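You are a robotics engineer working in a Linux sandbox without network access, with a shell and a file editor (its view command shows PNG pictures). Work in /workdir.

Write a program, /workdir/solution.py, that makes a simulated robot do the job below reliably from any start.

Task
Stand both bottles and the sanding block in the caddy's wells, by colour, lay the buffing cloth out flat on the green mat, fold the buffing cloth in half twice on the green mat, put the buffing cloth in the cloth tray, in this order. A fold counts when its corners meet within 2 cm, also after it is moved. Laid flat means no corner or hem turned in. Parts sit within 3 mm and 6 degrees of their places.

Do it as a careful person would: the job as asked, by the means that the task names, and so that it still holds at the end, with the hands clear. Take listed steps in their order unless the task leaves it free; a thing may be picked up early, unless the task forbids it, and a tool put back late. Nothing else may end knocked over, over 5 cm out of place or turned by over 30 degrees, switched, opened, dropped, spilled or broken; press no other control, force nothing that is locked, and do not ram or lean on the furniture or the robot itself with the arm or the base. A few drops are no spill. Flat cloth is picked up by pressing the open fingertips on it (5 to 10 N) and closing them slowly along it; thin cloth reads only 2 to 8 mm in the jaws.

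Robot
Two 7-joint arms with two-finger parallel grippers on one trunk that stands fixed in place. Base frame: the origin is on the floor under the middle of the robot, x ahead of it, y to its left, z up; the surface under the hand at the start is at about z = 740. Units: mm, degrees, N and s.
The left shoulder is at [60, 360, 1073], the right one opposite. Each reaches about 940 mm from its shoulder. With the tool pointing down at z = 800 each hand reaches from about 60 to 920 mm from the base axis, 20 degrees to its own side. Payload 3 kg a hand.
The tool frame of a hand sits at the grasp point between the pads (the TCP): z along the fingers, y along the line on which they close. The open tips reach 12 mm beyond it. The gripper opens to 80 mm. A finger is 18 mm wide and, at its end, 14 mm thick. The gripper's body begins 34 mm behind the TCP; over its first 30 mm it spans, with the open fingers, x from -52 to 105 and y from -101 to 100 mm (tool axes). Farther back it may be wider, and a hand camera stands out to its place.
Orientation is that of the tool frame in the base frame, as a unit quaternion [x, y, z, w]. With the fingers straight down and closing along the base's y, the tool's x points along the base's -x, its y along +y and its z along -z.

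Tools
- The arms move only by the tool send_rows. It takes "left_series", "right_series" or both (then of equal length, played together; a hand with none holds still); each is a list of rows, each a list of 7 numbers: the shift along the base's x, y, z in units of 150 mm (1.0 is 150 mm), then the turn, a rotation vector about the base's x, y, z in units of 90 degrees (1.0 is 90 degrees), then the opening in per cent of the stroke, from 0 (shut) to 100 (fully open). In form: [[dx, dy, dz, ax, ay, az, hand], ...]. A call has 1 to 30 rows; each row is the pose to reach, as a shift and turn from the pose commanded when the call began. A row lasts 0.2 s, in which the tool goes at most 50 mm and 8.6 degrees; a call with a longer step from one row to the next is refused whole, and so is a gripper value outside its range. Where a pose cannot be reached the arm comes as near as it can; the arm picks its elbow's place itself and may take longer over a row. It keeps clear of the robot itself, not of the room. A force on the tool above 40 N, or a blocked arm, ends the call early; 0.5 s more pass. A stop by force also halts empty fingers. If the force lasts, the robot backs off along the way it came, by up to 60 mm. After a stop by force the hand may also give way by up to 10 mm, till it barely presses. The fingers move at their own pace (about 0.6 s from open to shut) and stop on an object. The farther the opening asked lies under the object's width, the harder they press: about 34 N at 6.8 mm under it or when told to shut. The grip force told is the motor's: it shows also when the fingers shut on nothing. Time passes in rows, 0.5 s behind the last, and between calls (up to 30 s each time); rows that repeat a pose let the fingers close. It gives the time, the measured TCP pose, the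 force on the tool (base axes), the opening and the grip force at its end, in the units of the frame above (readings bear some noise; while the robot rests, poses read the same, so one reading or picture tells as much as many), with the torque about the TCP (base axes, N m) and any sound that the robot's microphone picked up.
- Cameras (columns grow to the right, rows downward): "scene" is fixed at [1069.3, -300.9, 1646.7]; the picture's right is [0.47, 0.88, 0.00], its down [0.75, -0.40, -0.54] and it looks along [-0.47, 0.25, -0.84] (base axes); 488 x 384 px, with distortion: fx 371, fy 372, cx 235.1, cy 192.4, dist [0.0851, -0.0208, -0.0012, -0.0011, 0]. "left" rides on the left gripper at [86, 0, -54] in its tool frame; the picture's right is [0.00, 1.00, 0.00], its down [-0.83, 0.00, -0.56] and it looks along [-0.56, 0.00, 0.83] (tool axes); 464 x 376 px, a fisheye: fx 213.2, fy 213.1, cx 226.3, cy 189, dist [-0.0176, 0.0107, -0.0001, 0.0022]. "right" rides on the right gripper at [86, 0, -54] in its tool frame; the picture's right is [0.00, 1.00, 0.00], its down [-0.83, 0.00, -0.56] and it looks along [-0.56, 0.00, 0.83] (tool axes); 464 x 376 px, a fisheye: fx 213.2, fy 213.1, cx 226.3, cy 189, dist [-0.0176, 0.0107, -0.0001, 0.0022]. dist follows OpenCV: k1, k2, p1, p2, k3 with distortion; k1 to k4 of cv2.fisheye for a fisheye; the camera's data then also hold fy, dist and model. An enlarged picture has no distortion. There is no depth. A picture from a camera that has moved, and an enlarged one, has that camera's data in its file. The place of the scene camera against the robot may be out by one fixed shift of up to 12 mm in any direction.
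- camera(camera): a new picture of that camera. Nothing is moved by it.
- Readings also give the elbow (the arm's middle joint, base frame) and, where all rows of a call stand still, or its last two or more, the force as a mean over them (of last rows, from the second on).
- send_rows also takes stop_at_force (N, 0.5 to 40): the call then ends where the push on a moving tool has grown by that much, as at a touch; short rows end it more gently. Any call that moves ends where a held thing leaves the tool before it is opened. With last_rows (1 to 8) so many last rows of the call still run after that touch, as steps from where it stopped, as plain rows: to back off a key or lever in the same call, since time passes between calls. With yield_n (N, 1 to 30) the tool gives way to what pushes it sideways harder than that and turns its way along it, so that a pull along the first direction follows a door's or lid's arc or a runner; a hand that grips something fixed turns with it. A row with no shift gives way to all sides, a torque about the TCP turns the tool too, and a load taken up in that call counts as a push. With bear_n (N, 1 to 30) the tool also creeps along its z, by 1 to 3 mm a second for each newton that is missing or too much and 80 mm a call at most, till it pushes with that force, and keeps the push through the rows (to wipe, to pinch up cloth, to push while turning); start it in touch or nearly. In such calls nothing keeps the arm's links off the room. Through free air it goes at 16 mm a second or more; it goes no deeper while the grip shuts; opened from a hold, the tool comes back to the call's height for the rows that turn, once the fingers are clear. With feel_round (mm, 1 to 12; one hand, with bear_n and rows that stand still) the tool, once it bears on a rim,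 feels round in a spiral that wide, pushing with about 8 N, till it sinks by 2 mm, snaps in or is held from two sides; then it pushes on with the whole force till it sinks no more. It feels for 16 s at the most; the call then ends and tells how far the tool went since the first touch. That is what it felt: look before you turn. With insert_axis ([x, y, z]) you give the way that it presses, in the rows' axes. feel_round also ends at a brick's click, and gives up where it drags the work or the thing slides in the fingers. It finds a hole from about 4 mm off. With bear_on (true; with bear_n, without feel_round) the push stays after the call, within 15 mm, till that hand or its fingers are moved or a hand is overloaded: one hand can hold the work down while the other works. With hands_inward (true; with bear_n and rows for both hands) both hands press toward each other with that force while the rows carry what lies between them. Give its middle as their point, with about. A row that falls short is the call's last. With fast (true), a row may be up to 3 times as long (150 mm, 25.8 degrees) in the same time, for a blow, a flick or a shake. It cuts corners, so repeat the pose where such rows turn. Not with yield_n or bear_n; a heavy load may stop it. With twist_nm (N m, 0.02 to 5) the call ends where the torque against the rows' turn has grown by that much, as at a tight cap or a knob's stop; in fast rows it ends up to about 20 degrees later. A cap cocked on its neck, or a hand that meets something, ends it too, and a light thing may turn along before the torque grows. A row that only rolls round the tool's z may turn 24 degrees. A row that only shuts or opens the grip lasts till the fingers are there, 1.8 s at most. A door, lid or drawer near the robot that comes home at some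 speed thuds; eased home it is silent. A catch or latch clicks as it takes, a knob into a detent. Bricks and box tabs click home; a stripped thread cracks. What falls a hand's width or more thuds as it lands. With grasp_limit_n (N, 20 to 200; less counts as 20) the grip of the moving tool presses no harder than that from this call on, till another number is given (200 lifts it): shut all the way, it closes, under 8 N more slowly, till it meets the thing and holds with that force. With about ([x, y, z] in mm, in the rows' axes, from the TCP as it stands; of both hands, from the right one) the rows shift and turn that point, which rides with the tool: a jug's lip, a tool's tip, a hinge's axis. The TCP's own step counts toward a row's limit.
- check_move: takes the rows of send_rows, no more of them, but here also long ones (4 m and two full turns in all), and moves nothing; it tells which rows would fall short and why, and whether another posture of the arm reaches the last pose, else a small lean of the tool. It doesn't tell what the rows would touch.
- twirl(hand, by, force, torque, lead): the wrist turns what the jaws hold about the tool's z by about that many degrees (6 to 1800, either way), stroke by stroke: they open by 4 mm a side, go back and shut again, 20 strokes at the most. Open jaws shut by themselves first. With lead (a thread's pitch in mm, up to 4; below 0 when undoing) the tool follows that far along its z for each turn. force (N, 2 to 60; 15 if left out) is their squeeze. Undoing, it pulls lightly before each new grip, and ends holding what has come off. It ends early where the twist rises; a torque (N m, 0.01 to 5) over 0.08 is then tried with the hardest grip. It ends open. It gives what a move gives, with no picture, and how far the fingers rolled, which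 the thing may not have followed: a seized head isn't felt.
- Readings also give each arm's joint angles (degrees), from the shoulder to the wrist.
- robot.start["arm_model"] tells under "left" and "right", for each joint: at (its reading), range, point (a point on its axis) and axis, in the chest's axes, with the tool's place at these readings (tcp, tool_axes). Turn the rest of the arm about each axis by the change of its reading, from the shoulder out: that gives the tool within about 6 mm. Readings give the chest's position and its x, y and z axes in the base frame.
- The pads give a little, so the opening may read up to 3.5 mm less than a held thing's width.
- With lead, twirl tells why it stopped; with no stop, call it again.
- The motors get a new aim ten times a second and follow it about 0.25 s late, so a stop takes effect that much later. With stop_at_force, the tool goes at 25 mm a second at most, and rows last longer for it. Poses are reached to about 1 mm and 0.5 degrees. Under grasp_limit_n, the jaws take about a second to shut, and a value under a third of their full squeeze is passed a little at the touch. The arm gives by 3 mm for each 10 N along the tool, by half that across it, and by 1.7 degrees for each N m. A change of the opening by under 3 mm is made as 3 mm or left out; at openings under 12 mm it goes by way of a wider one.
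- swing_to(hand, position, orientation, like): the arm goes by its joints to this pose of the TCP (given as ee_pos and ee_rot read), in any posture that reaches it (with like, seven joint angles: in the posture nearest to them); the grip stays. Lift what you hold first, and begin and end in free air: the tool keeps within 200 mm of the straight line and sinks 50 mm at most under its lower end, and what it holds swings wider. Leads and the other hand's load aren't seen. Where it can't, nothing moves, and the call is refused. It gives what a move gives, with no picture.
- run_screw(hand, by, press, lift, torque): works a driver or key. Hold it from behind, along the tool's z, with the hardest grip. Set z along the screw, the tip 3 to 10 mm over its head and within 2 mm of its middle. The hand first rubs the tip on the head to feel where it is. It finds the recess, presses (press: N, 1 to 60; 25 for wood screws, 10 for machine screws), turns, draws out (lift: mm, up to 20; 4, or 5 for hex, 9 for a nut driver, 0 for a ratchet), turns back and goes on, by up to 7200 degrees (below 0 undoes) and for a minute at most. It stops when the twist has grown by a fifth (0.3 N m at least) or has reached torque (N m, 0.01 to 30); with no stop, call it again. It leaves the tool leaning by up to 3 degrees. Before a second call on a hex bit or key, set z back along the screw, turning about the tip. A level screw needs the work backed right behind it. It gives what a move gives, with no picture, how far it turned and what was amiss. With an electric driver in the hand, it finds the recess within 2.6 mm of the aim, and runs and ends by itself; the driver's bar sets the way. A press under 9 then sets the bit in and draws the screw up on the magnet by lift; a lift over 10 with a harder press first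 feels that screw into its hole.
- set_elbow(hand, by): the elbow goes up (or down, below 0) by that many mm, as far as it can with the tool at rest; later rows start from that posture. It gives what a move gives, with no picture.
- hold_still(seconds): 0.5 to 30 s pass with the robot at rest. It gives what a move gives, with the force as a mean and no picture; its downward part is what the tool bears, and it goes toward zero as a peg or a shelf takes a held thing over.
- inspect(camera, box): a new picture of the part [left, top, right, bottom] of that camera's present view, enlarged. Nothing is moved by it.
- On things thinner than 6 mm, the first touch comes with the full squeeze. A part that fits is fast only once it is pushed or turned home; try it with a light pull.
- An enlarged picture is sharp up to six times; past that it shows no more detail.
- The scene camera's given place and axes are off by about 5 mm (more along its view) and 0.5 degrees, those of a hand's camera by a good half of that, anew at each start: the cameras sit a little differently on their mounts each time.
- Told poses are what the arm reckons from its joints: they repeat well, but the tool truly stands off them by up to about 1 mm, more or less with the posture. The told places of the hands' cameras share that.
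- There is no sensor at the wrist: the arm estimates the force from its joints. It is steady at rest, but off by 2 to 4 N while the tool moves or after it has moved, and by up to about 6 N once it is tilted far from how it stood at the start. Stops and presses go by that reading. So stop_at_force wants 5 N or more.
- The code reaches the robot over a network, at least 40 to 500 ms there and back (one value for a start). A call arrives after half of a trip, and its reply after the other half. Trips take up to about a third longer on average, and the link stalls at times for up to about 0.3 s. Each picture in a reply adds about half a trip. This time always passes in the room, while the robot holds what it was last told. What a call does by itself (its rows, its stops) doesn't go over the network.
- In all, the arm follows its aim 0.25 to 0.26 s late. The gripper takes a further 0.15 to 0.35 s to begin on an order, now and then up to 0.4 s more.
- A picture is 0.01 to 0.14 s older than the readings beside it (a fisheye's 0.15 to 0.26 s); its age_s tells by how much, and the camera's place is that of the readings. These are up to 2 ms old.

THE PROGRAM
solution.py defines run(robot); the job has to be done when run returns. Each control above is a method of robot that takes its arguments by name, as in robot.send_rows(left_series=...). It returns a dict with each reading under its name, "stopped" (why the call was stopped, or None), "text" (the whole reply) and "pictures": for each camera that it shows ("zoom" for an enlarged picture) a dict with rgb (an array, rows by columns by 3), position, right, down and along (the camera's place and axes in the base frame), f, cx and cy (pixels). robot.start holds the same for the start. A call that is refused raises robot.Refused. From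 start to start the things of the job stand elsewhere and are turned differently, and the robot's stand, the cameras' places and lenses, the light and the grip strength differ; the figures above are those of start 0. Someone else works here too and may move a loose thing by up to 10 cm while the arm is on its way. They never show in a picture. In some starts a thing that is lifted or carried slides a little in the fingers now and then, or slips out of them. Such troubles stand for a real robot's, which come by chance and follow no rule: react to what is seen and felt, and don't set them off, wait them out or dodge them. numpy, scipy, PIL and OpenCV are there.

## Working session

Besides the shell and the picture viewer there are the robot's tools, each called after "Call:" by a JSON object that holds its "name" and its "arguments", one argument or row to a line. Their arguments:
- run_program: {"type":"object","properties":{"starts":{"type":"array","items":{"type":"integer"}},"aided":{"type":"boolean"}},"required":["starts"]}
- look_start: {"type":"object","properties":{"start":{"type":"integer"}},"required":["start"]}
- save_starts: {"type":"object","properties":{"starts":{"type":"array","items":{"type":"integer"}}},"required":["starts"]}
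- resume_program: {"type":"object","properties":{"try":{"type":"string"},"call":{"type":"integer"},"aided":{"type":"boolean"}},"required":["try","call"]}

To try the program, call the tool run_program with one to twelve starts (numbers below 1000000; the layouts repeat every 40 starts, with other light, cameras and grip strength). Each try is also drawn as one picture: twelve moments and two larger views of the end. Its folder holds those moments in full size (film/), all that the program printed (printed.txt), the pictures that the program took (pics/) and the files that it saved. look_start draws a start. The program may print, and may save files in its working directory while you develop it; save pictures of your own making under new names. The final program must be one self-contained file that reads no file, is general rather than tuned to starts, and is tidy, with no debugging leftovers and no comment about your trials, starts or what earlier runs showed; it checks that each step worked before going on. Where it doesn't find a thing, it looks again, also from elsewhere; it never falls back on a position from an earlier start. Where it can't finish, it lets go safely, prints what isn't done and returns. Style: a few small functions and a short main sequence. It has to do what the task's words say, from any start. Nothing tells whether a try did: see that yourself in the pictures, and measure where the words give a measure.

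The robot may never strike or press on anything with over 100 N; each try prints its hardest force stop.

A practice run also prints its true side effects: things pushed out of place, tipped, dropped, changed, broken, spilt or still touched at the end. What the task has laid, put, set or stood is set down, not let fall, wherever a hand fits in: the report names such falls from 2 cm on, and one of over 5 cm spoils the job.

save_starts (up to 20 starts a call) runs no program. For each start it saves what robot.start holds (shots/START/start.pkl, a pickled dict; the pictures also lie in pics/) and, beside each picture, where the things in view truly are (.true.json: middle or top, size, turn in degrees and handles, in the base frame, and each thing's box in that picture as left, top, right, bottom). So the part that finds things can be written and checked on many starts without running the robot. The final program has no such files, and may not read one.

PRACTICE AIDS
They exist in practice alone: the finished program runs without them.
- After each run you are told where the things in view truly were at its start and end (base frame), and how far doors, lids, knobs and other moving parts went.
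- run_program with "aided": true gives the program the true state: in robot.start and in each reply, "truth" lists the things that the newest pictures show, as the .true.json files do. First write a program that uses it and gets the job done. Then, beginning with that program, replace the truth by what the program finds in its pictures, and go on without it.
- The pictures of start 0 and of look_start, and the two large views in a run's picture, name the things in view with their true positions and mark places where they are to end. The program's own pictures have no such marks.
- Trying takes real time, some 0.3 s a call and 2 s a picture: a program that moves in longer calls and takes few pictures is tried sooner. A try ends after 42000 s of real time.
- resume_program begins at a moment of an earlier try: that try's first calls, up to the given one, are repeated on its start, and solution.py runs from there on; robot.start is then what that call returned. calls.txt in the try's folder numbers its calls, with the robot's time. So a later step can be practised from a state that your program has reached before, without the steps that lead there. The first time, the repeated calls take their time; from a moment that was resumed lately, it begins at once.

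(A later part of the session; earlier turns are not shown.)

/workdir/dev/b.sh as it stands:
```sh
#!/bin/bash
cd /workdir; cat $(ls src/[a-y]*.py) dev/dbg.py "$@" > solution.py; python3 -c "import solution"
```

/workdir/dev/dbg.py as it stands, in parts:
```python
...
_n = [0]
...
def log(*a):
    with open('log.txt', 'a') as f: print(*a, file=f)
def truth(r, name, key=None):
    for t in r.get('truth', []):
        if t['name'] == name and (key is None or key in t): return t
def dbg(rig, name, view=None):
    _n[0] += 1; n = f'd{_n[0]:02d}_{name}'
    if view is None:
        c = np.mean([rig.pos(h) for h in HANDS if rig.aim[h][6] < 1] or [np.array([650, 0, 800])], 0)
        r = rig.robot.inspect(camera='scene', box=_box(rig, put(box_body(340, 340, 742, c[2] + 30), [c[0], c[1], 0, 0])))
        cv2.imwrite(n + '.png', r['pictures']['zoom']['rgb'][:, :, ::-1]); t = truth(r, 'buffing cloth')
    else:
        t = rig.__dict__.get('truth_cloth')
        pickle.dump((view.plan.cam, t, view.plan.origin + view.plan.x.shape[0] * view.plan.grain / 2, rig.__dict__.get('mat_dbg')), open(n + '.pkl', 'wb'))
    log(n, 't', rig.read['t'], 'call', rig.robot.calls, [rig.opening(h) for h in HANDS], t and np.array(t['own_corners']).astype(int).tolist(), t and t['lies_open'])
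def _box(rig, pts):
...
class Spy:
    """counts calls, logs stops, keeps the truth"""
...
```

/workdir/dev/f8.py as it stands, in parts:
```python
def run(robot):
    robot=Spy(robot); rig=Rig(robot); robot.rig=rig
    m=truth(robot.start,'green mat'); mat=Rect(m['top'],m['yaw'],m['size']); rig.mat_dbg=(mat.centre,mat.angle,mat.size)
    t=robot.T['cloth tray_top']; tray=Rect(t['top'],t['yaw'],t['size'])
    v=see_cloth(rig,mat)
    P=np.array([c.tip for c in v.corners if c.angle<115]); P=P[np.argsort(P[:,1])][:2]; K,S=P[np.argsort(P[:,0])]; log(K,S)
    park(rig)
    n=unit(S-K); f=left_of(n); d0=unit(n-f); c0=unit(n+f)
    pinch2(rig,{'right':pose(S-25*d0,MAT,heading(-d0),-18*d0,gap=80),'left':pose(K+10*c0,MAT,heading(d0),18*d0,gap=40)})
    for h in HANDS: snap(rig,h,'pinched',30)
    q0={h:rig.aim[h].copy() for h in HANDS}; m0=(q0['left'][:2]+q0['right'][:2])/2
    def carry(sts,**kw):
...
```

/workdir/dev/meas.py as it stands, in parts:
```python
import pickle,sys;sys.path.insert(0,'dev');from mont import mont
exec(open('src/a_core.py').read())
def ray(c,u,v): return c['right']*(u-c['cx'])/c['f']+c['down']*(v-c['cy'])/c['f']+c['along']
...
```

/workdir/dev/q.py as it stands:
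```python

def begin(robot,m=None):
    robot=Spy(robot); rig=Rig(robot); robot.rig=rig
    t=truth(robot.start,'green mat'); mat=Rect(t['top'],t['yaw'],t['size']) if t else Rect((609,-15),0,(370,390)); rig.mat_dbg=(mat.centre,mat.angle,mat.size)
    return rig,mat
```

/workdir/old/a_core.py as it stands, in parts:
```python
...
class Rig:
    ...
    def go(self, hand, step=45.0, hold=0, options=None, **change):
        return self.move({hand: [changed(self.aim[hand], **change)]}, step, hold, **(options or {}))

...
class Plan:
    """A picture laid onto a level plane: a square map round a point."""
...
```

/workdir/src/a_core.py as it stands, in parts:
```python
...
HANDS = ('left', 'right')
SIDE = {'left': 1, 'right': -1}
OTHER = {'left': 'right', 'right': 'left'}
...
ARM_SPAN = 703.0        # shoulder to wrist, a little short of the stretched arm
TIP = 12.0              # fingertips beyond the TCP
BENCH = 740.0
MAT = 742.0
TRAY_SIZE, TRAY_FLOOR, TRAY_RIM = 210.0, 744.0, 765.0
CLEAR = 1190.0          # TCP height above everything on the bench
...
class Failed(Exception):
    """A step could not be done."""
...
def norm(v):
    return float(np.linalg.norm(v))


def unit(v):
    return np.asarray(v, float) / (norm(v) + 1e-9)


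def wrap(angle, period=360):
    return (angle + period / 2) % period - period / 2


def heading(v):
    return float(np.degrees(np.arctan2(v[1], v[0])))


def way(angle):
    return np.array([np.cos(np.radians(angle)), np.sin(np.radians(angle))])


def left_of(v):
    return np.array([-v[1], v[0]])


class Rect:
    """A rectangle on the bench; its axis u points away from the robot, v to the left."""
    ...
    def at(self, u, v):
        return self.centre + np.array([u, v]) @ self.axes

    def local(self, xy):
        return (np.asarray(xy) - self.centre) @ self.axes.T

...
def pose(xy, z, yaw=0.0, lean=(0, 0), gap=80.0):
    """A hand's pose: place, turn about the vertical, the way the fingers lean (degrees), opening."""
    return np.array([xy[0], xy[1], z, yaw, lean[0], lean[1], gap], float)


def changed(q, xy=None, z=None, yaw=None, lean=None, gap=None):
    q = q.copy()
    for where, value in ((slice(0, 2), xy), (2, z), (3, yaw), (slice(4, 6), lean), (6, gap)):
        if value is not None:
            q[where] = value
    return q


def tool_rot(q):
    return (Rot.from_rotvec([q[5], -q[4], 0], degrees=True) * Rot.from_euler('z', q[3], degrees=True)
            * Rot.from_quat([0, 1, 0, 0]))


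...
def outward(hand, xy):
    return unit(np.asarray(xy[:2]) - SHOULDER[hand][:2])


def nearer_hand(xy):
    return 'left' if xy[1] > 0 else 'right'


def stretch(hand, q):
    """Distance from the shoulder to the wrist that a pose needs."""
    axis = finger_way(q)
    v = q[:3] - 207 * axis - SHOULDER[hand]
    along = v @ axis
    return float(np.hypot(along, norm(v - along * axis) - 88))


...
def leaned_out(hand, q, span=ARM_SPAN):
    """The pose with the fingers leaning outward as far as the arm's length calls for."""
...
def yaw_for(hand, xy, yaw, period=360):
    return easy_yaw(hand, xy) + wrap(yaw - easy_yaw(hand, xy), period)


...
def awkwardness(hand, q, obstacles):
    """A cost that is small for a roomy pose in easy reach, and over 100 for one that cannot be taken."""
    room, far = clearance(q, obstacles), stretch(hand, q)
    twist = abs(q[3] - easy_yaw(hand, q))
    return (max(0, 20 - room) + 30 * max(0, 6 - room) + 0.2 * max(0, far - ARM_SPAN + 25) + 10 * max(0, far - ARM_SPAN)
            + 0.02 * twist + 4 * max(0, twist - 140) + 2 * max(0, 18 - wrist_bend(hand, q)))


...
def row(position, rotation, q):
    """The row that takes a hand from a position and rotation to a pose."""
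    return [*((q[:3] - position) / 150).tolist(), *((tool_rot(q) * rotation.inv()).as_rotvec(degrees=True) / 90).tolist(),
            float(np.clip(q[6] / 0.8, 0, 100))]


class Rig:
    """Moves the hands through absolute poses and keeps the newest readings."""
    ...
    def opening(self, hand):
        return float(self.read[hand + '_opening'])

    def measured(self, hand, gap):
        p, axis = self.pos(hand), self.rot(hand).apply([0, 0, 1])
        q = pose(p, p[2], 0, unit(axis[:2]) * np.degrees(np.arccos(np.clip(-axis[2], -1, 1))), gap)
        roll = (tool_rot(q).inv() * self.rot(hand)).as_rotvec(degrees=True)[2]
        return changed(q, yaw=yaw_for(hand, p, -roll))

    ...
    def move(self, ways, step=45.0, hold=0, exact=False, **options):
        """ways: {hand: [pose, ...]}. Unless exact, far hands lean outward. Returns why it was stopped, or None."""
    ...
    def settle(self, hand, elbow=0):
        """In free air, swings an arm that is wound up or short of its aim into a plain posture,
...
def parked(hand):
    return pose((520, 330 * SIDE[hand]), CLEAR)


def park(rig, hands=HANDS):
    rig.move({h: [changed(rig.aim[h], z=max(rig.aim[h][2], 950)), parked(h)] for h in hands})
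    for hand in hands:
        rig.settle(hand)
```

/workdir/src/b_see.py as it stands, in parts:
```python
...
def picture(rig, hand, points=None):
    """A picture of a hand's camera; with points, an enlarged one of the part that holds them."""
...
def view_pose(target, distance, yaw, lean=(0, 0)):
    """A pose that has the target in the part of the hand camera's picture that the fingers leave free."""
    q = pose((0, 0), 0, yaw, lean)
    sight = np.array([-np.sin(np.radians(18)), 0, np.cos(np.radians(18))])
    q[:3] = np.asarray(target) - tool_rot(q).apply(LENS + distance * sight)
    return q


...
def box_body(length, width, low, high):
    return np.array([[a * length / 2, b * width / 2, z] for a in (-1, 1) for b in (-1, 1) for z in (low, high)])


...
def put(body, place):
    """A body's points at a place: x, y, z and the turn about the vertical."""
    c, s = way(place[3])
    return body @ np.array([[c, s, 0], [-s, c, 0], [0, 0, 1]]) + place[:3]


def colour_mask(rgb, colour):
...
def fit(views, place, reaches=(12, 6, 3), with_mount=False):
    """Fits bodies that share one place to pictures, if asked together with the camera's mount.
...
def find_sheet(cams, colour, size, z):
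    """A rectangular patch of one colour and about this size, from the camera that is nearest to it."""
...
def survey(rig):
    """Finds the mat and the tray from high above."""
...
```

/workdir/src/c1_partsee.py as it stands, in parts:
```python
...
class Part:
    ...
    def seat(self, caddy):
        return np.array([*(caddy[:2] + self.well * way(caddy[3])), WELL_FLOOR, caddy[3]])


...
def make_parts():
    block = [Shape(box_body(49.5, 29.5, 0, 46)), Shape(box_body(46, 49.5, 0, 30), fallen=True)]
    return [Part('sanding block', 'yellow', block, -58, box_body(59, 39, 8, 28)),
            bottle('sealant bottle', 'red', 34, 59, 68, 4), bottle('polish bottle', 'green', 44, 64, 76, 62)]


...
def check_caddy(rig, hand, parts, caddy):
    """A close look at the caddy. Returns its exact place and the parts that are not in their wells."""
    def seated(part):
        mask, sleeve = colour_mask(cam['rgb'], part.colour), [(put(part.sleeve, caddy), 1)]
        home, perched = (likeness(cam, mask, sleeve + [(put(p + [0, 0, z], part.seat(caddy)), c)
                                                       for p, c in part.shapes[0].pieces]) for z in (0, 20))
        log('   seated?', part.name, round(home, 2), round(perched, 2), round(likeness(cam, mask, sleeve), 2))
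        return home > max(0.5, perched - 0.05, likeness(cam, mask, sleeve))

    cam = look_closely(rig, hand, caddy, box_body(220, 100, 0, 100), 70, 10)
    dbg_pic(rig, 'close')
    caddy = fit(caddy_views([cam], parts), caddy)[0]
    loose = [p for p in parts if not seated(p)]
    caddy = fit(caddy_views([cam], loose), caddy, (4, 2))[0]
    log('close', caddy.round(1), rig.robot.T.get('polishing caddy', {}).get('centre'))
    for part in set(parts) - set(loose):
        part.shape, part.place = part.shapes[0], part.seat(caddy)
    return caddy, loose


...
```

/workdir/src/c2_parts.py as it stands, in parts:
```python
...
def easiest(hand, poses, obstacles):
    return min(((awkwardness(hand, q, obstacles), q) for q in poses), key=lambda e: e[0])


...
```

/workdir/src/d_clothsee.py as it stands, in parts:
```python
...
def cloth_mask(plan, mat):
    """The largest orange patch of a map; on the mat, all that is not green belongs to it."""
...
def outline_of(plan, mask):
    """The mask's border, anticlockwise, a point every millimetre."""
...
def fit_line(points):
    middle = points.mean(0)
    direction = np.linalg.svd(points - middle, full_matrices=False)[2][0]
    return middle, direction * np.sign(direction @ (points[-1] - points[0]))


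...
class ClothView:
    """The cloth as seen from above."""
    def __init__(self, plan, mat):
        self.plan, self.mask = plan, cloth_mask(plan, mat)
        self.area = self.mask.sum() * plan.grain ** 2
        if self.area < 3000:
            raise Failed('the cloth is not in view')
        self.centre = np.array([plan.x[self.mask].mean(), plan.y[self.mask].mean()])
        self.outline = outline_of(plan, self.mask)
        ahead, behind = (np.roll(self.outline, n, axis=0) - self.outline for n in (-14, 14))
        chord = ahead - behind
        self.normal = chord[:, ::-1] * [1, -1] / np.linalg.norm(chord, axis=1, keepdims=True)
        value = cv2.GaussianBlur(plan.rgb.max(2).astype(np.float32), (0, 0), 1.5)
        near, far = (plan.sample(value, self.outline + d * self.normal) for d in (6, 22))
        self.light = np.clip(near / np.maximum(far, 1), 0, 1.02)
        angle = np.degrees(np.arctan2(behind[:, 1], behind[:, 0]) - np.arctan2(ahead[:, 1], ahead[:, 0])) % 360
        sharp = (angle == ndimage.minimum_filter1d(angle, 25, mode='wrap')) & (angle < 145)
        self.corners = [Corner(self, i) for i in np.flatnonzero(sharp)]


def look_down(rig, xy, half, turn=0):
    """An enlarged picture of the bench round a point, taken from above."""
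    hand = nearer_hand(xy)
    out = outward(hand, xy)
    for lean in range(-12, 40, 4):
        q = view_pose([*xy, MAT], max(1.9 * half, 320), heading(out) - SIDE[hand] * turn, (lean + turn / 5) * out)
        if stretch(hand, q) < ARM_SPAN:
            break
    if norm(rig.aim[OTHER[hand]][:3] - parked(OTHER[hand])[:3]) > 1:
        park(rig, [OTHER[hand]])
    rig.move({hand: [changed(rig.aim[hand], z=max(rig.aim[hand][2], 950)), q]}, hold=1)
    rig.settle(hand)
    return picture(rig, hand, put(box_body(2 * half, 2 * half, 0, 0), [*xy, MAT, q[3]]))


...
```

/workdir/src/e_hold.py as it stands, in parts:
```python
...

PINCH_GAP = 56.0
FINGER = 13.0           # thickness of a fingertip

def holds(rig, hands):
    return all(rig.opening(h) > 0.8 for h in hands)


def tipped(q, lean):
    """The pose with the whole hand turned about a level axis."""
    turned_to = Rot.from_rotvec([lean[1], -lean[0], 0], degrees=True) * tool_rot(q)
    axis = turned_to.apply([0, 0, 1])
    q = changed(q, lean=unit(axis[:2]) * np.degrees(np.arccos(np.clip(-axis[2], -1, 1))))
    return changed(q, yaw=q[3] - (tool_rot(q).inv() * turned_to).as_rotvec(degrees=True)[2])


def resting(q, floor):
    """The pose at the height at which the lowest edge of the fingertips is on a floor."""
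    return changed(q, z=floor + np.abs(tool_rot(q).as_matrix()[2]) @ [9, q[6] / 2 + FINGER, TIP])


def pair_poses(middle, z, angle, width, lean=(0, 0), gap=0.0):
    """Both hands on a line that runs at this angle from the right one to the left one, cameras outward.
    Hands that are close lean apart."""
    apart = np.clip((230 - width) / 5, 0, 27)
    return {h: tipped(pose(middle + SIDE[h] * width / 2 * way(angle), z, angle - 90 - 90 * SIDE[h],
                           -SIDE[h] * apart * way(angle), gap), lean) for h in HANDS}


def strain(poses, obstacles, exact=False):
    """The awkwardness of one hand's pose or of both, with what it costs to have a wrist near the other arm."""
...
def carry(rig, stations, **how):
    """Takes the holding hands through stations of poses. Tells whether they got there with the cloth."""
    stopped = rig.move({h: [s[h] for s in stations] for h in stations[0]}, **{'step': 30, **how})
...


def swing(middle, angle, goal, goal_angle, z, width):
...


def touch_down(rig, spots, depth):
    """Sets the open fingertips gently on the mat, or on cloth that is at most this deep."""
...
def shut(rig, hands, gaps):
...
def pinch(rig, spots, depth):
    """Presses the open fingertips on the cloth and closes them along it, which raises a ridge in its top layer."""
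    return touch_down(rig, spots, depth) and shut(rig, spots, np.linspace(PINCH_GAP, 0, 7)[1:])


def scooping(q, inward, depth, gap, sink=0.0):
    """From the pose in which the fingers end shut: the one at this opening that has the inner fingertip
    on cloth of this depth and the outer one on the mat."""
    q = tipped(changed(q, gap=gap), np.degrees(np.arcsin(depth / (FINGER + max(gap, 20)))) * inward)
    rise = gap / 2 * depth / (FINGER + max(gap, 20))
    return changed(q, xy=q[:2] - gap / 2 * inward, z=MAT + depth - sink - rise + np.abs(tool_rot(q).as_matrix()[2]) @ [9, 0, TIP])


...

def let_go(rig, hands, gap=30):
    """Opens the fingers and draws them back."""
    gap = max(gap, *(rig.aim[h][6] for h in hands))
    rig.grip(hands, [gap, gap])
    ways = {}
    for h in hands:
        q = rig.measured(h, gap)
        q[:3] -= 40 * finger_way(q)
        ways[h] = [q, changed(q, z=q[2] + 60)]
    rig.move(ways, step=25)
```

View /workdir/dev/m1.png

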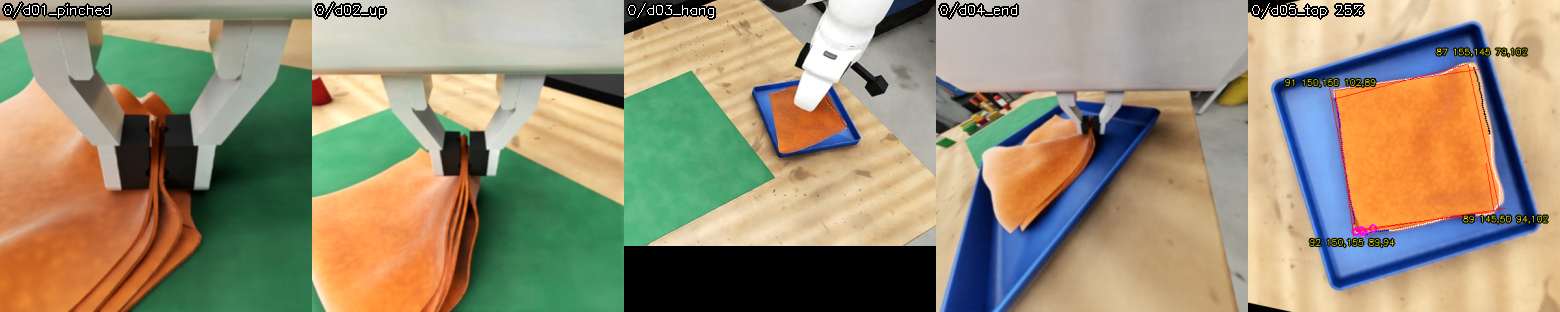

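```bash
cd /workdir; python3 - <<'E'
import json,glob
for i in range(20):
    d=json.load(open(f'shots/{i}/pics/000_scene.true.json')); d=d if isinstance(d,list) else d['things']
    g=lambda n,k:[t for t in d if t['name']==n and k in t]
    m=g('green mat','top')[0]; c=g('buffing cloth','centre')[0]; t=g('cloth tray','top')
    print(i,m['top'][:2],m['yaw'],m['size'],'cloth',c['centre'][:2],c['top_z'],c['lies_open'],'tray',t and (t[0]['top'][:2],t[0]['yaw']))
s=open('src/d_clothsee.py').read()
a=s.index('def look_down')
s=s[:a]+'''class Quad:
    """Four straight sides fitted to an outline; the corners run anticlockwise from the near right one."""

    def __init__(self, outline):
        box = Rect(*np.array(cv2.minAreaRect(outline.astype(np.float32)), object)[[0, 2, 1]])
        corners = np.array([box.at(*(box.size / 2 * s)) for s in ((-1, -1), (1, -1), (1, 1), (-1, 1))])
        normals, offsets = [], []
        for a, b in zip(corners, np.roll(corners, -1, axis=0)):
            along, across = (outline - (a + b) / 2) @ unit(b - a), (outline - a) @ left_of(unit(b - a))
            near = outline[(np.abs(along) < 0.36 * norm(b - a)) & (across < 35)]
            point, direction = fit_line(near if len(near) > 0.4 * norm(b - a) else np.array([a, b]))
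            normals.append(left_of(direction))
            offsets.append(left_of(direction) @ point)
        self.corners = np.array([np.linalg.lstsq([normals[i - 1], normals[i]], [offsets[i - 1], offsets[i]])[0]
                                 for i in range(4)])
        self.outline, self.centre = outline, self.corners.mean(0)
        self.middles = (self.corners + np.roll(self.corners, -1, axis=0)) / 2
        self.spans = sorted(np.linalg.norm(self.middles[:2] - self.middles[2:], axis=1))
        self.blunt = max(np.linalg.norm(outline - c, axis=1).min() for c in self.corners)
        self.ragged = max(abs(cv2.pointPolygonTest(self.corners.astype(np.float32), p, True)) for p in outline[::3])
        log('  quad', self.corners.round().astype(int).tolist(), np.round(self.spans), round(self.blunt, 1), round(self.ragged, 1))

    def matches(self, short, long, slack):
        return max(*np.abs(np.subtract(self.spans, (short, long))), self.blunt, self.ragged) < slack


def look_down(rig, hand, xy, half, turn=0, height=1.9):
    """An enlarged picture of the bench round a point, taken from above."""
    out = outward(hand, xy)
    for lean in range(-12, 40, 4):
        q = view_pose([*xy, MAT], max(height * half, 320), heading(out) - SIDE[hand] * turn, (lean + turn / 5) * out)
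        if stretch(hand, q) < ARM_SPAN:
            break
    if norm(rig.aim[OTHER[hand]][:3] - parked(OTHER[hand])[:3]) > 1:
        park(rig, [OTHER[hand]])
    rig.move({hand: [changed(rig.aim[hand], z=max(rig.aim[hand][2], 950)), q]}, hold=1)
    rig.settle(hand)
    return picture(rig, hand, put(box_body(2 * half, 2 * half, 0, 0), [*xy, MAT, q[3]]))


def measure_mat(rig, hand, mat):
    """Views the mat from three sides, which also tells how the camera sits on the hand."""
    cams = [look_down(rig, hand, mat.centre, 260, *view) for view in ((150, 1.7), (75, 1.3), (0, 1.9))]
    views = [(cam, colour_mask(cam['rgb'], 'green'), box_body(*MAT_SIZE, 0, MAT - BENCH)) for cam in cams]
    place, share, mount = fit(views, [*mat.centre, BENCH, mat.angle], (16, 8, 4, 2), with_mount=True)
    log('mat', hand, place.round(1), round(share, 2), mount.round(2))
    if share < 0.5:
        return mat
    rig.mount[hand] += mount
    return Rect(place, place[3], MAT_SIZE)


def see_cloth(rig, mat, xy, half=235):
    return ClothView(Plan(look_down(rig, nearer_hand(xy), xy, half), xy, half + 40, MAT + 2), mat)


def find_cloth(rig, mat, tray):
    """A view of the whole cloth; it is looked for on the mat first, then round it."""
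    for xy in (mat.centre, tray.centre, mat.at(-230, 0), 2 * mat.centre - tray.centre, mat.at(150, 0)):
        try:
            view = see_cloth(rig, mat, xy)
            return view if view.whole else see_cloth(rig, mat, view.centre, 270)
        except Failed:
            continue
    raise Failed('the cloth was not found')
'''
s=s.replace("        self.outline = outline_of(plan, self.mask)\n","        self.outline = outline_of(plan, self.mask)\n        self.whole = ndimage.binary_erosion(plan.seen, iterations=8)[self.mask].all()\n")
open('src/d_clothsee.py','w').write(s)
s=open('src/a_core.py').read()
s=s.replace("MAT = 742.0\n","MAT, MAT_SIZE = 742.0, (370.0, 390.0)\nCLOTH = 300.0           # side of the square cloth\n")
open('src/a_core.py','w').write(s)
s=open('src/e_hold.py').read()
a=s.index('def scooping'); b=s.index('def let_go')
s=s[:a]+'''def scooping(q, inward, depth, gap):
    """From the pose in which the fingers end shut: the one at this opening that has the inner fingertip
    on cloth of this depth and the outer one on the mat."""
    slope = depth / (FINGER + max(gap, 20))
    q = tipped(changed(q, xy=q[:2] - gap / 2 * inward, gap=gap), np.degrees(slope) * inward)
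    return changed(q, z=MAT + depth - slope * gap / 2 + np.abs(tool_rot(q).as_matrix()[2]) @ [9, 0, TIP])


def scoop(rig, spots, inward, depth, gap):
    """Takes all layers at an edge: the inner fingertip pins them while the outer one gathers them along the mat."""
    paths = {h: [scooping(q, inward, depth, g) for g in (*np.arange(gap, 11, -4), 6, 0, 0)] for h, q in spots.items()}
    if not touch_down(rig, {h: path[0] for h, path in paths.items()}, 1):
        return False
    rig.read = rig.robot.send_rows(**{h + '_series': [row(path[0][:3], tool_rot(path[0]), q) for q in path[1:]]
                                      for h, path in paths.items()})
    return shut(rig, spots, [0])


'''+s[b:]+'''

def put_down(rig, mat):
    """Lowers whatever still hangs in a hand onto the mat and lets go."""
    for hand in sorted(HANDS, key=lambda h: holds(rig, [h])):
        if rig.aim[hand][6] < 1:
            q = rig.measured(hand, 0)
            if holds(rig, [hand]) and q[2] > MAT + 60:
                park(rig, [OTHER[hand]])
                q = changed(q, xy=mat.at(*np.clip(mat.local(q[:2]), -80, 60)), lean=(0, 0))
                rig.move({hand: [q, changed(q, z=MAT + 60)]}, step=30)
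            let_go(rig, [hand])
'''
s=s.replace("np.linspace(PINCH_GAP, 0, 7)[1:]","np.linspace(max(q[6] for q in spots.values()), 0, 7)[1:]").replace("PINCH_GAP = 56.0\n","")
open('src/e_hold.py','w').write(s)
E
cat > src/f_spread.py <<'E'


# ---------------------------------------------------------------- spreading the cloth

HEM_GAP = 50.0          # opening for a pinch at a hem
BITE = 19.0             # from a hem to the middle of a pinch
END = 16.0              # from a corner to the middle of a pinch, along the hem
HANG = MAT + CLOTH + 40     # height at which a cloth held by its hem is clear of the mat


def tip_options(mat, view, obstacles):
    """Ways to lift the cloth by one point of its outline, each with its cost."""
    hand = nearer_hand(view.centre)
    for c in view.corners:
        xy = c.tip + BITE * c.inward
        cost, spot = easiest(hand, [resting(pose(xy, 0, yaw_for(hand, xy, yaw), tilt * way(yaw), HEM_GAP), MAT)
                                    for tilt in (0, 20, 40) for yaw in heading(c.inward) + np.array([90, -90])], obstacles)
        if norm(spot[4:6]) and awkwardness(hand, changed(spot, lean=(0, 0)), obstacles) < cost + 10:
            spot = changed(spot, lean=(0, 0))
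        yield (cost + 700 - norm(c.tip - view.centre) + abs(c.angle - 85) - 300 * np.mean(c.light),
               trail_by_tip, (hand, spot, c.inward))


def trail_by_tip(rig, mat, obstacles, hand, spot, inward):
    """Lifts the cloth by one point and draws it across the mat, so that its farthest corner trails behind."""
    side = -np.sign(mat.local((500, 0))[1])
    start, end = mat.at(-165, -side * 165), mat.at(125, side * 130)
    lead = unit(end - start)
    yaw = yaw_for(hand, start, spot[3] + heading(lead) - heading(-inward))
    _, last = easiest(hand, [leaned_out(hand, pose(end, MAT + 35, yaw_for(hand, end, yaw + turn), gap=0))
                             for turn in (0, 180)], obstacles)
    top = pose(start, MAT + 440, last[3], gap=0)
    lift = [changed(spot, xy=spot[:2] + 60 * inward, z=MAT + 260, gap=0), top]
    trail = [changed(top, z=top[2] - 45), changed(top, xy=start + 70 * lead, z=top[2] - 85), last]
    return (pinch(rig, {hand: spot}, 10) and carry(rig, [{hand: q} for q in lift], step=45, hold=5)
            and carry(rig, [{hand: q} for q in trail]))


def hem_spots(a, b, inward):
    """The middle and the angle of a pinch with both hands at two points of a hem, and its poses."""
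    middle, angle = (a + b) / 2 + BITE * inward, 90 + wrap(heading(a - b) - 90, 180)
    return middle, angle, {h: resting(q, MAT) for h, q in pair_poses(middle, 0, angle, norm(a - b), gap=HEM_GAP).items()}


def trail_stations(start, lead, length, angle, width):
    return [pair_poses(start, HANG - 50, angle, width), pair_poses(start + 50 * lead, HANG - 85, angle, width),
            pair_poses(start + length * lead, MAT + 24, angle, width, -15 * lead)]


def trail_by_hem(rig, mat, obstacles, a, b, inward, width, start, lead, angle):
    """Pinches a hem at two points, lifts the cloth clear and lays it down again from its lower edge on."""
    middle, first, spots = hem_spots(a, b, inward)
    lift = [pair_poses(middle + 30 * inward, MAT + 150, first, norm(a - b)),
            *swing(middle + 60 * inward, first, start, angle, HANG, width)]
    return (pinch(rig, spots, 6) and carry(rig, lift, step=35, hold=5)
            and carry(rig, trail_stations(start, lead, 315, angle, width)))


def trail_cost(start, lead, angle, width, obstacles):
    return sum(strain(s, obstacles) for s in [pair_poses(start, HANG, angle, width),
                                              trail_stations(start, lead, 315, angle, width)[-1]])


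def true_corners(view):
    return [c for c in view.corners if 72 < c.angle < 108 and min(c.light) > 0.9 and min(c.lengths) >= 35]


def whole_hem_options(mat, view, obstacles):
    """Ways to lay the cloth out square on the mat by two neighbouring corners."""
    width = CLOTH - 2 * END - 4
    for first, second in itertools.permutations(true_corners(view), 2):
        along = unit(second.tip - first.tip)
        if (0.9 * CLOTH < norm(second.tip - first.tip) < 1.04 * CLOTH
                and first.ways[0] @ along > 0.9 and second.ways[1] @ along < -0.9):
            a, b, inward = first.tip + END * along, second.tip - END * along, left_of(along)
            cost = strain(hem_spots(a, b, inward)[2], obstacles, True)
            for u, v in itertools.product((-15, -30, -45), (15, 30, 45)):
                lay = (mat.at(u + 165, v * np.sign(-mat.local(obstacles[obstacles[:, 2].argmax(), :2])[1])), -mat.axes[0], mat.angle + 90)
                yield (cost + trail_cost(*lay, width, obstacles) + 0.01 * (u * u + v * v), trail_by_hem,
                       (a, b, inward, width, *lay))


def part_hem_options(mat, view, obstacles):
    """Ways to lay the cloth by a corner and a point of its hem; the corner's other hem then lies straight."""
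    for c, k in itertools.product(true_corners(view), (0, 1)):
        if c.lengths[k] < 105 or c.light[k] < 0.93:
            continue
        along, width = c.ways[k], min(c.lengths[k] - END - 16, 200)
        a, inward = c.tip + END * along, left_of(along) * (1 - 2 * k)
        _, first, spots = hem_spots(a, a + width * along, inward)
        cost = 260 - width + strain(spots, obstacles, True)
        corner_side = -np.sign(along @ way(first))
        for turn in (-40, 40):
            angle = 90 + turn
            lead = left_of(way(angle)) * np.sign(-inward @ left_of(way(first)))
            centre = mat.at(-25, 15) + corner_side * 20 * way(angle)
            hem = centre + corner_side * (width / 2 + END) * way(angle)
            after = hem_spots(hem - 150 * lead, hem + 130 * lead, -corner_side * way(angle))[2]
            yield (cost + trail_cost(centre - 170 * lead, lead, angle, width, obstacles) + min(strain(after, obstacles, True), 80),
                   trail_by_hem, (a, a + width * along, inward, width, centre - 170 * lead, lead, angle))


def lies_flat(mat, quad):
    return quad.matches(CLOTH, CLOTH, 13) and mat.inset(quad.corners).min() > -20


def spread_cloth(rig, mat, tray, obstacles):
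    """Lifts and lays the cloth till it lies flat on the mat. Returns its sides."""
    for _ in range(12):
        view = find_cloth(rig, mat, tray)
        dbg(rig, 'top', view)
        quad = Quad(view.outline)
        if lies_flat(mat, quad):
            return quad
        cost, action, details = min(itertools.chain(*(options(mat, view, obstacles) for options in
                                                      (whole_hem_options, part_hem_options, tip_options))), key=lambda o: o[0])
        log('  ->', action.__name__, round(cost), [np.round(d, 1).tolist() for d in details if not isinstance(d, str)])
        if action(rig, mat, obstacles, *details):
            let_go(rig, [h for h in HANDS if rig.aim[h][6] < 1])
        put_down(rig, mat)
    raise Failed('the cloth does not lie flat')
E
cat > src/g_fold.py <<'E'


# ---------------------------------------------------------------- folding and stowing the cloth

HALF = CLOTH / 2
MIDDLE_GAP = 56.0       # opening for the pinch along the first crease
END_GAP, END_DEPTH, END_WIDTH = 36.0, 2.8, 116.0    # scoop at the end of the once folded cloth
STACK_GAP, STACK_DEPTH = 50.0, 5.0                  # scoop at the four corners of the twice folded cloth
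SHY = 4.0               # a scoop's outer fingertip lands this far off the edge


def end_spots(middle, inward):
    return pair_poses(middle + (END_GAP - SHY) * inward, MAT + 18, heading(inward) + 90, END_WIDTH)


def drape_stations(centre, angle, width):
    """Lays a cloth that hangs by its middle line; the crease ends toward the robot."""
    lead = left_of(way(angle))
    return [pair_poses(centre - 102 * lead, MAT + 145, angle, width),
            pair_poses(centre + 70 * lead, MAT + 24, angle, width, -20 * lead)]


def drape_cost(mat, obstacles, centre, angle, width):
    inward = way(angle) * np.sign(way(angle)[0])
    inset = mat.inset(put(box_body(CLOTH, HALF, 0, 0), [*centre, 0, angle])[:, :2]).min()
    return (3 * max(0, 14 - inset) + sum(strain(s, obstacles) for s in drape_stations(centre, angle, width))
            + strain({h: changed(q, z=MAT + 40) for h, q in end_spots(centre - (HALF - 12) * inward, inward).items()},
                     obstacles, True))


def fold_once(rig, mat, sheet, obstacles):
    """Pinches the flat cloth along its middle line, lifts it so that its halves hang together, and lays it down."""
    right, left = sheet.middles[[0, 2]]
    middle, first, width = (left + right) / 2, heading(left - right), norm(left - right) - 30
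    centre, angle = min(((mat.at(u, v), a) for u in range(-60, 1, 15) for v in range(-30, 31, 15)
                         for a in (35, 45, 55, 65, 115, 125, 135, 145)), key=lambda p: drape_cost(mat, obstacles, *p, width))
    log('fold once', mat.local(centre).round(), angle, round(drape_cost(mat, obstacles, centre, angle, width)))
    spots = pair_poses(middle, MAT, first, width, gap=MIDDLE_GAP)
    for hand, q in spots.items():
        spots[hand] = min((resting(changed(q, lean=-tilt * way(q[3])), MAT) for tilt in (0, 12, -12, 24, -22, 36)),
                          key=lambda p: awkwardness(hand, p, obstacles) + 0.3 * norm(p[4:6]))
    if not pinch(rig, spots, 2):
        return False
    return (carry(rig, swing(middle, first, centre - 102 * left_of(way(angle)), angle, MAT + 180, width), hold=3)
            and carry(rig, drape_stations(centre, angle, width), step=25))


def seen_near(rig, hand, mat, xy):
    """The points of cloth round a place on the mat, as the camera of a holding hand shows them."""
    plan = Plan(picture(rig, hand), xy, 70, MAT + 3, 0.7)
    mask = ndimage.binary_opening(cloth_mask(plan, mat), iterations=2)
    dbg_near(rig, plan, mask)
    return plan.points[mask.ravel(), :2]


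def layer_missed(rig, hand, mat, xy):
    """Whether cloth still lies at a place from which all layers should have been lifted."""
    return (np.linalg.norm(seen_near(rig, hand, mat, xy) - xy, axis=1) < 12).sum() > 150


def zigzag(start, angle, steps):
    return [pair_poses(start + run * way(angle - 90), MAT + z, angle, END_WIDTH) for run, z in steps]


def stack_spots(hand, tip, inward):
    xy = tip + (STACK_GAP - SHY) * inward
    return [pose(xy, MAT + 17, yaw_for(hand, xy, heading(inward) + turn), gap=0) for turn in (90, -90)]


def zigzag_cost(mat, obstacles, start, angle, open_hand, tray_hand):
    lead, out = way(angle - 90), SIDE[open_hand] * way(angle)
    inset = mat.inset(put(box_body(HALF, HALF, 0, 0), [*(start + 85 * lead), 0, angle])[:, :2]).min()
    stack = stack_spots(tray_hand, start + HALF / 2 * out, unit(lead - out))
    return (0.05 * max(0, 50 - inset) ** 2 + 0.05 * abs(angle - 90) + easiest(tray_hand, stack, obstacles)[0]
            + sum(strain(s, obstacles) for s in zigzag(start, angle, ((0, 310), (205, 135), (40, 24)))))


def fold_again(rig, mat, strip, obstacles, tray_hand):
    """Lifts the once folded cloth by its near end, lays half of it away from the robot and the other half
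    back on top, onto the lower corners as they are seen. Returns where the four corners meet, or None."""
    i = min(range(4), key=lambda i: strip.middles[i][0] - 9 * norm(strip.middles[i] - strip.centre))
    inward = unit(strip.centre - strip.middles[i])
    first, grip = heading(inward) + 90, strip.middles[i] + (END_GAP - SHY) * inward
    hand = 'left' if inward[1] < 0 else 'right'
    start, angle = min(((mat.at(u, v), a) for u in (-150, -130, -110, -90) for v in range(-80, 81, 40)
                        for a in range(50, 131, 20)), key=lambda p: zigzag_cost(mat, obstacles, *p, hand, tray_hand))
    log('fold again', mat.local(start).round(), angle, round(zigzag_cost(mat, obstacles, start, angle, hand, tray_hand)))
    if not (scoop(rig, end_spots(strip.middles[i], inward), inward, END_DEPTH, END_GAP)
            and carry(rig, zigzag(grip, first, [(20, 55)]), step=20, hold=1)):
        return None
    if layer_missed(rig, hand, mat, strip.middles[i] + 14 * inward + SIDE[hand] * 60 * way(first)):
        carry(rig, zigzag(grip, first, [(0, 24)]), step=20)
        return None
    lead, out = way(angle - 90), SIDE[hand] * way(angle)
    if not (carry(rig, zigzag(grip, first, [(70, 165)]) + swing(grip + 90 * inward, first, start, angle, MAT + 310, END_WIDTH), hold=4)
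            and carry(rig, zigzag(start, angle, ((0, 282), (205, 135), (165, 112), (115, 78))), step=22, hold=1)):
        return None
    corner = start + 8 * lead + HALF / 2 * out
    for run, z in ((55, 44), (LANDING, 25)):
        points = seen_near(rig, hand, mat, corner) - corner
        if len(points):
            points = points[np.linalg.norm(points - points[np.argmax(points @ (out - lead))], axis=1) < 30]
            corner = corner + np.percentile(points @ lead, 1) * lead + np.percentile(points @ out, 99) * out
        aside = (corner - start) @ out - END_WIDTH / 2 - 14
        turned_to = angle - SIDE[hand] * np.degrees(aside / HALF)
        hold = corner + run * way(turned_to - 90) - SIDE[hand] * (END_WIDTH / 2 + 14) * way(turned_to)
        log('  corner', corner.round(1), round((corner - start) @ lead, 1), round(aside, 1))
        if not carry(rig, [pair_poses(hold, MAT + z, turned_to, END_WIDTH, (44 - z) / 2 * lead)], step=15, hold=1):
            return None
    return corner
LANDING = 28


def tray_stations(hand, tray, side, obstacles):
    """The cost and the poses of the easiest way to lay the hanging cloth along a diagonal of the tray.
    side: the hand's yaw against the way in which it draws."""
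    options = []
    for turn in (45, 135, 225, 315):
        lead = way(tray.angle + turn)
        q = pose(tray.centre, 0, yaw_for(hand, tray.centre, tray.angle + turn + side), gap=0)
        path = [changed(q, xy=q[:2] + run * lead, z=MAT + z) for run, z in ((-150, 245), (-114, 240), (-114, 195), (74, 28))]
        path[-1] = tipped(path[-1], -15 * lead)
        options.append((sum(strain({hand: p}, obstacles) for p in path), [{hand: p} for p in path]))
    return min(options, key=lambda o: o[0])


def stow(rig, hand, mat, tray, square, corner, obstacles):
    """Takes the folded cloth by its four corners and lays it in the tray. Returns the tray as last seen, or None."""
    tip = min(square.corners, key=lambda c: norm(c - corner))
    inward = unit(square.centre - tip)
    tip = tip + ((square.outline - tip) @ inward).min() * inward
    spot = min(stack_spots(hand, tip, inward), key=lambda q: awkwardness(hand, changed(q, xy=tip + 20 * inward), obstacles)
               + tray_stations(hand, tray, q[3] - heading(-inward), obstacles)[0])
    lift = [{hand: changed(spot, xy=spot[:2] + run * inward, z=MAT + z)} for run, z in ((0, 26), (20, 65), (70, 165), (85, 240))]
    if not (scoop(rig, {hand: spot}, inward, STACK_DEPTH, STACK_GAP) and carry(rig, lift[1:2], step=20, hold=1)):
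        return None
    if layer_missed(rig, hand, mat, tip + 20 * inward):
        carry(rig, lift[:1], step=20)
        return None
    if not carry(rig, lift[2:]):
        return None
    for _ in range(3):
        _, stations = tray_stations(hand, tray, spot[3] - heading(-inward), obstacles)
        if not carry(rig, stations[:1], hold=2):
            return None
        seen = find_sheet([picture(rig, hand)], 'blue', TRAY_SIZE, TRAY_RIM - 6)
        log('  tray', tray.centre.round(), seen and seen.centre.round())
        if not seen or norm(seen.centre - tray.centre) + abs(wrap(seen.angle - tray.angle, 90)) < 14:
            break
        tray = seen
    return tray if carry(rig, stations[1:2], hold=3) and carry(rig, stations[2:], step=20) else None
E
cat >> dev/dbg.py <<'E'
def dbg_near(rig, plan, mask):
    _n[0] += 1; n = f'd{_n[0]:02d}_near'; im = plan.rgb[:, :, ::-1].copy()
    im[mask & ~ndimage.binary_erosion(mask)] = 255
    t = truth(rig.robot.last, 'buffing cloth')
    for k in (t['own_corners'] if t else []): cv2.circle(im, tuple(((np.array(k[:2]) - plan.origin) / plan.grain).astype(int).tolist()), 2, (255, 0, 255), 1)
    cv2.circle(im, (100, 100), 17, (255, 255, 0), 1)
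    cv2.imwrite(n + '.png', im); log(n, 'call', rig.robot.calls, [rig.opening(h) for h in HANDS], t and np.array(t['own_corners']).astype(int).tolist())
def spread_of(rig):
    if 'buffing cloth' not in rig.robot.T: return None
    C = corners(rig); D = C[:, None] - C; return round(float(np.linalg.norm(D[..., :2], axis=2).max())), round(float(np.linalg.norm(D, axis=2).max()))
E
cat >> dev/q.py <<'E'
def fake_obstacles(rig):
    T=rig.robot.T; c=T['polishing caddy']; parts=make_parts(); caddy=np.array([*c['centre'][:2],BENCH,c['yaw']+180])
    P=[put(p.shape.skin,p.seat(caddy)) for p in parts]+[put(p.shape.skin,[*T[p.name]['centre'][:2],BENCH,T[p.name]['yaw']]) for p in parts if p.name in T]
    return np.vstack(P)
def folds(rig,mat,tray,sheet,obs):
    res=[]
    if sheet is not None:
        ok=fold_once(rig,mat,sheet,obs)
        if ok: let_go(rig,HANDS)
        put_down(rig,mat)
    v=see_cloth(rig,mat,mat.centre); dbg(rig,'top',v); strip=Quad(v.outline)
    if not strip.matches(150,300,16): return 'no strip'
    c=fold_again(rig,mat,strip,obs,'left')
    if c is not None: let_go(rig,HANDS,60)
    put_down(rig,mat)
    v=see_cloth(rig,mat,mat.at(-40,0),190); dbg(rig,'top',v); sq=Quad(v.outline); res.append(spread_of(rig))
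    if c is None or not sq.matches(150,150,25): return 'no square',res
    t=stow(rig,'left',mat,tray,sq,c,obs)
    if t: let_go(rig,['left'],40)
    put_down(rig,mat)
    v=see_cloth(rig,mat,t.centre if t else mat.centre,150); dbg(rig,'top',v); Quad(v.outline); res.append(spread_of(rig))
    return 'stowed' if t else 'not stowed',res
E
cat > dev/k1.py <<'E'

def run(robot):
    robot=Spy(robot); rig=Rig(robot); robot.rig=rig
    mat,tray=survey(rig); obs=fake_obstacles(rig)
    for h in HANDS: mat=measure_mat(rig,h,mat)
    rig.mat_dbg=(mat.centre,mat.angle,mat.size); log('true mat',robot.T['green mat_top'])
    try: print(folds(rig,mat,tray,spread_cloth(rig,mat,tray,obs),obs))
    except Failed as e: print(e)
    print('real',round(time.time()-_T0))
E
dev/b.sh dev/q.py dev/k1.py
```

```text
0 [609.0, -15.0] 90.0 [390.0, 370.0] cloth [568.0, 45.0] 816.0 0.22 tray ([691.0, 353.0], 73.0)
1 [676.0, 40.0] -90.0 [390.0, 370.0] cloth [671.0, 64.0] 818.0 0.23 tray ([654.0, -304.0], -99.0)
2 [634.0, 75.0] 92.0 [390.0, 370.0] cloth [644.0, 59.0] 810.0 0.21 tray ([601.0, 428.0], 91.0)
3 [650.0, -18.0] 93.0 [390.0, 370.0] cloth [662.0, -13.0] 800.0 0.23 tray ([747.0, 351.0], 92.0)
4 [695.0, -17.0] -94.0 [390.0, 370.0] cloth [665.0, 28.0] 816.0 0.23 tray ([596.0, -376.0], -103.0)
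5 [686.0, 50.0] 86.0 [390.0, 370.0] cloth [646.0, 117.0] 801.0 0.24 tray ([773.0, 383.0], 80.0)
6 [748.0, -235.0] -104.0 [390.0, 370.0] cloth [796.0, -281.0] 798.0 0.27 tray ([692.0, -598.0], -119.0)
7 [705.0, 66.0] 96.0 [390.0, 370.0] cloth [686.0, 74.0] 800.0 0.23 tray ([700.0, 440.0], 76.0)
8 [728.0, 127.0] -80.0 [390.0, 370.0] cloth [795.0, 211.0] 796.0 0.24 tray ([667.0, -244.0], -74.0)
9 [695.0, 104.0] -82.0 [390.0, 370.0] cloth [697.0, 166.0] 818.0 0.21 tray ([690.0, -249.0], -79.0)
10 [627.0, 96.0] 87.0 [390.0, 370.0] cloth [532.0, 72.0] 816.0 0.21 tray ([695.0, 418.0], 85.0)
11 [698.0, 151.0] 88.0 [390.0, 370.0] cloth [661.0, 138.0] 817.0 0.23 tray ([759.0, 524.0], 113.0)
12 [680.0, 2.0] -88.0 [390.0, 370.0] cloth [685.0, 35.0] 817.0 0.22 tray ([650.0, -344.0], -91.0)
13 [638.0, 34.0] 88.0 [390.0, 370.0] cloth [554.0, -41.0] 796.0 0.23 tray ([811.0, 352.0], 83.0)
14 [709.0, 166.0] 81.0 [390.0, 370.0] cloth [632.0, 199.0] 799.0 0.22 tray ([820.0, 501.0], 94.0)
15 [724.0, 32.0] 98.0 [390.0, 370.0] cloth [751.0, 13.0] 816.0 0.22 tray ([680.0, 388.0], 114.0)
16 [739.0, 107.0] -79.0 [390.0, 370.0] cloth [726.0, 51.0] 808.0 0.2 tray ([715.0, -262.0], -65.0)
17 [688.0, -132.0] -95.0 [390.0, 370.0] cloth [708.0, -158.0] 820.0 0.23 tray ([635.0, -473.0], -107.0)
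18 [653.0, 34.0] 97.0 [390.0, 370.0] cloth [674.0, 37.0] 821.0 0.22 tray ([626.0, 388.0], 98.0)
19 [613.0, 19.0] 89.0 [390.0, 370.0] cloth [602.0, 72.0] 811.0 0.23 tray ([669.0, 390.0], 82.0)
```

```bash
cd /workdir; python3 - <<'E'
s=open('src/f_spread.py').read()
s=s.replace("(15, 30, 45)):","range(-45, 46, 15)):").replace("v * np.sign(-mat.local(obstacles[obstacles[:, 2].argmax(), :2])[1])","v").replace("mat.at(-25, 15)","mat.at(-25, 0)")
open('src/f_spread.py','w').write(s)
s=open('dev/q.py').read()
s=s.replace("    res=[]\n","    res=[]; A='left' if mat.local(tray.centre)[1]>0 else 'right'\n").replace("obs,'left')","obs,A)").replace("rig,'left',mat","rig,A,mat").replace("['left'],40","[A],40")
open('dev/q.py','w').write(s)
E
dev/b.sh dev/q.py dev/k1.py
cat > dev/t7.py <<'E'
import sys,pickle,glob,time; sys.path.insert(0,'.')
from solution import *
import solution; solution.log=print
obs=np.array([[680,-285,848.]])
for f in sorted(glob.glob('runs/018_start0/d*top.pkl'))[:4]+glob.glob('runs/059_start0/d*top.pkl'):
    cam,t,c,m=pickle.load(open(f,'rb'))[:4]; mat=Rect(*m); v=ClothView(Plan(cam,c,275,744),mat); q=Quad(v.outline); t0=time.time()
    o=sorted(itertools.chain(*(k(mat,v,obs) for k in (whole_hem_options,part_hem_options,tip_options))),key=lambda o:o[0])
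    print(v.whole,lies_flat(mat,q),[(round(a),b.__name__[9:]) for a,b,_ in o[:3]],len(o),round(time.time()-t0,2))
t0=time.time(); print(drape_cost(mat,obs,mat.centre,125,270),zigzag_cost(mat,obs,mat.at(-130,0),90,'left','left'),time.time()-t0)
E
python3 dev/t7.py
```

```text
  quad [[416, -159], [717, -163], [732, 123], [430, 138]] [292. 302.] 4.9 5.0
True True [(115, 'hem'), (117, 'hem'), (118, 'hem')] 29 0.04
  quad [[454, 42], [665, -164], [773, -60], [556, 153]] [150. 299.] 8.7 7.1
True False [(98, 'hem'), (98, 'hem'), (115, 'hem')] 58 0.08
113.15228720501437 69.59696210685446 0.0027408599853515625
```

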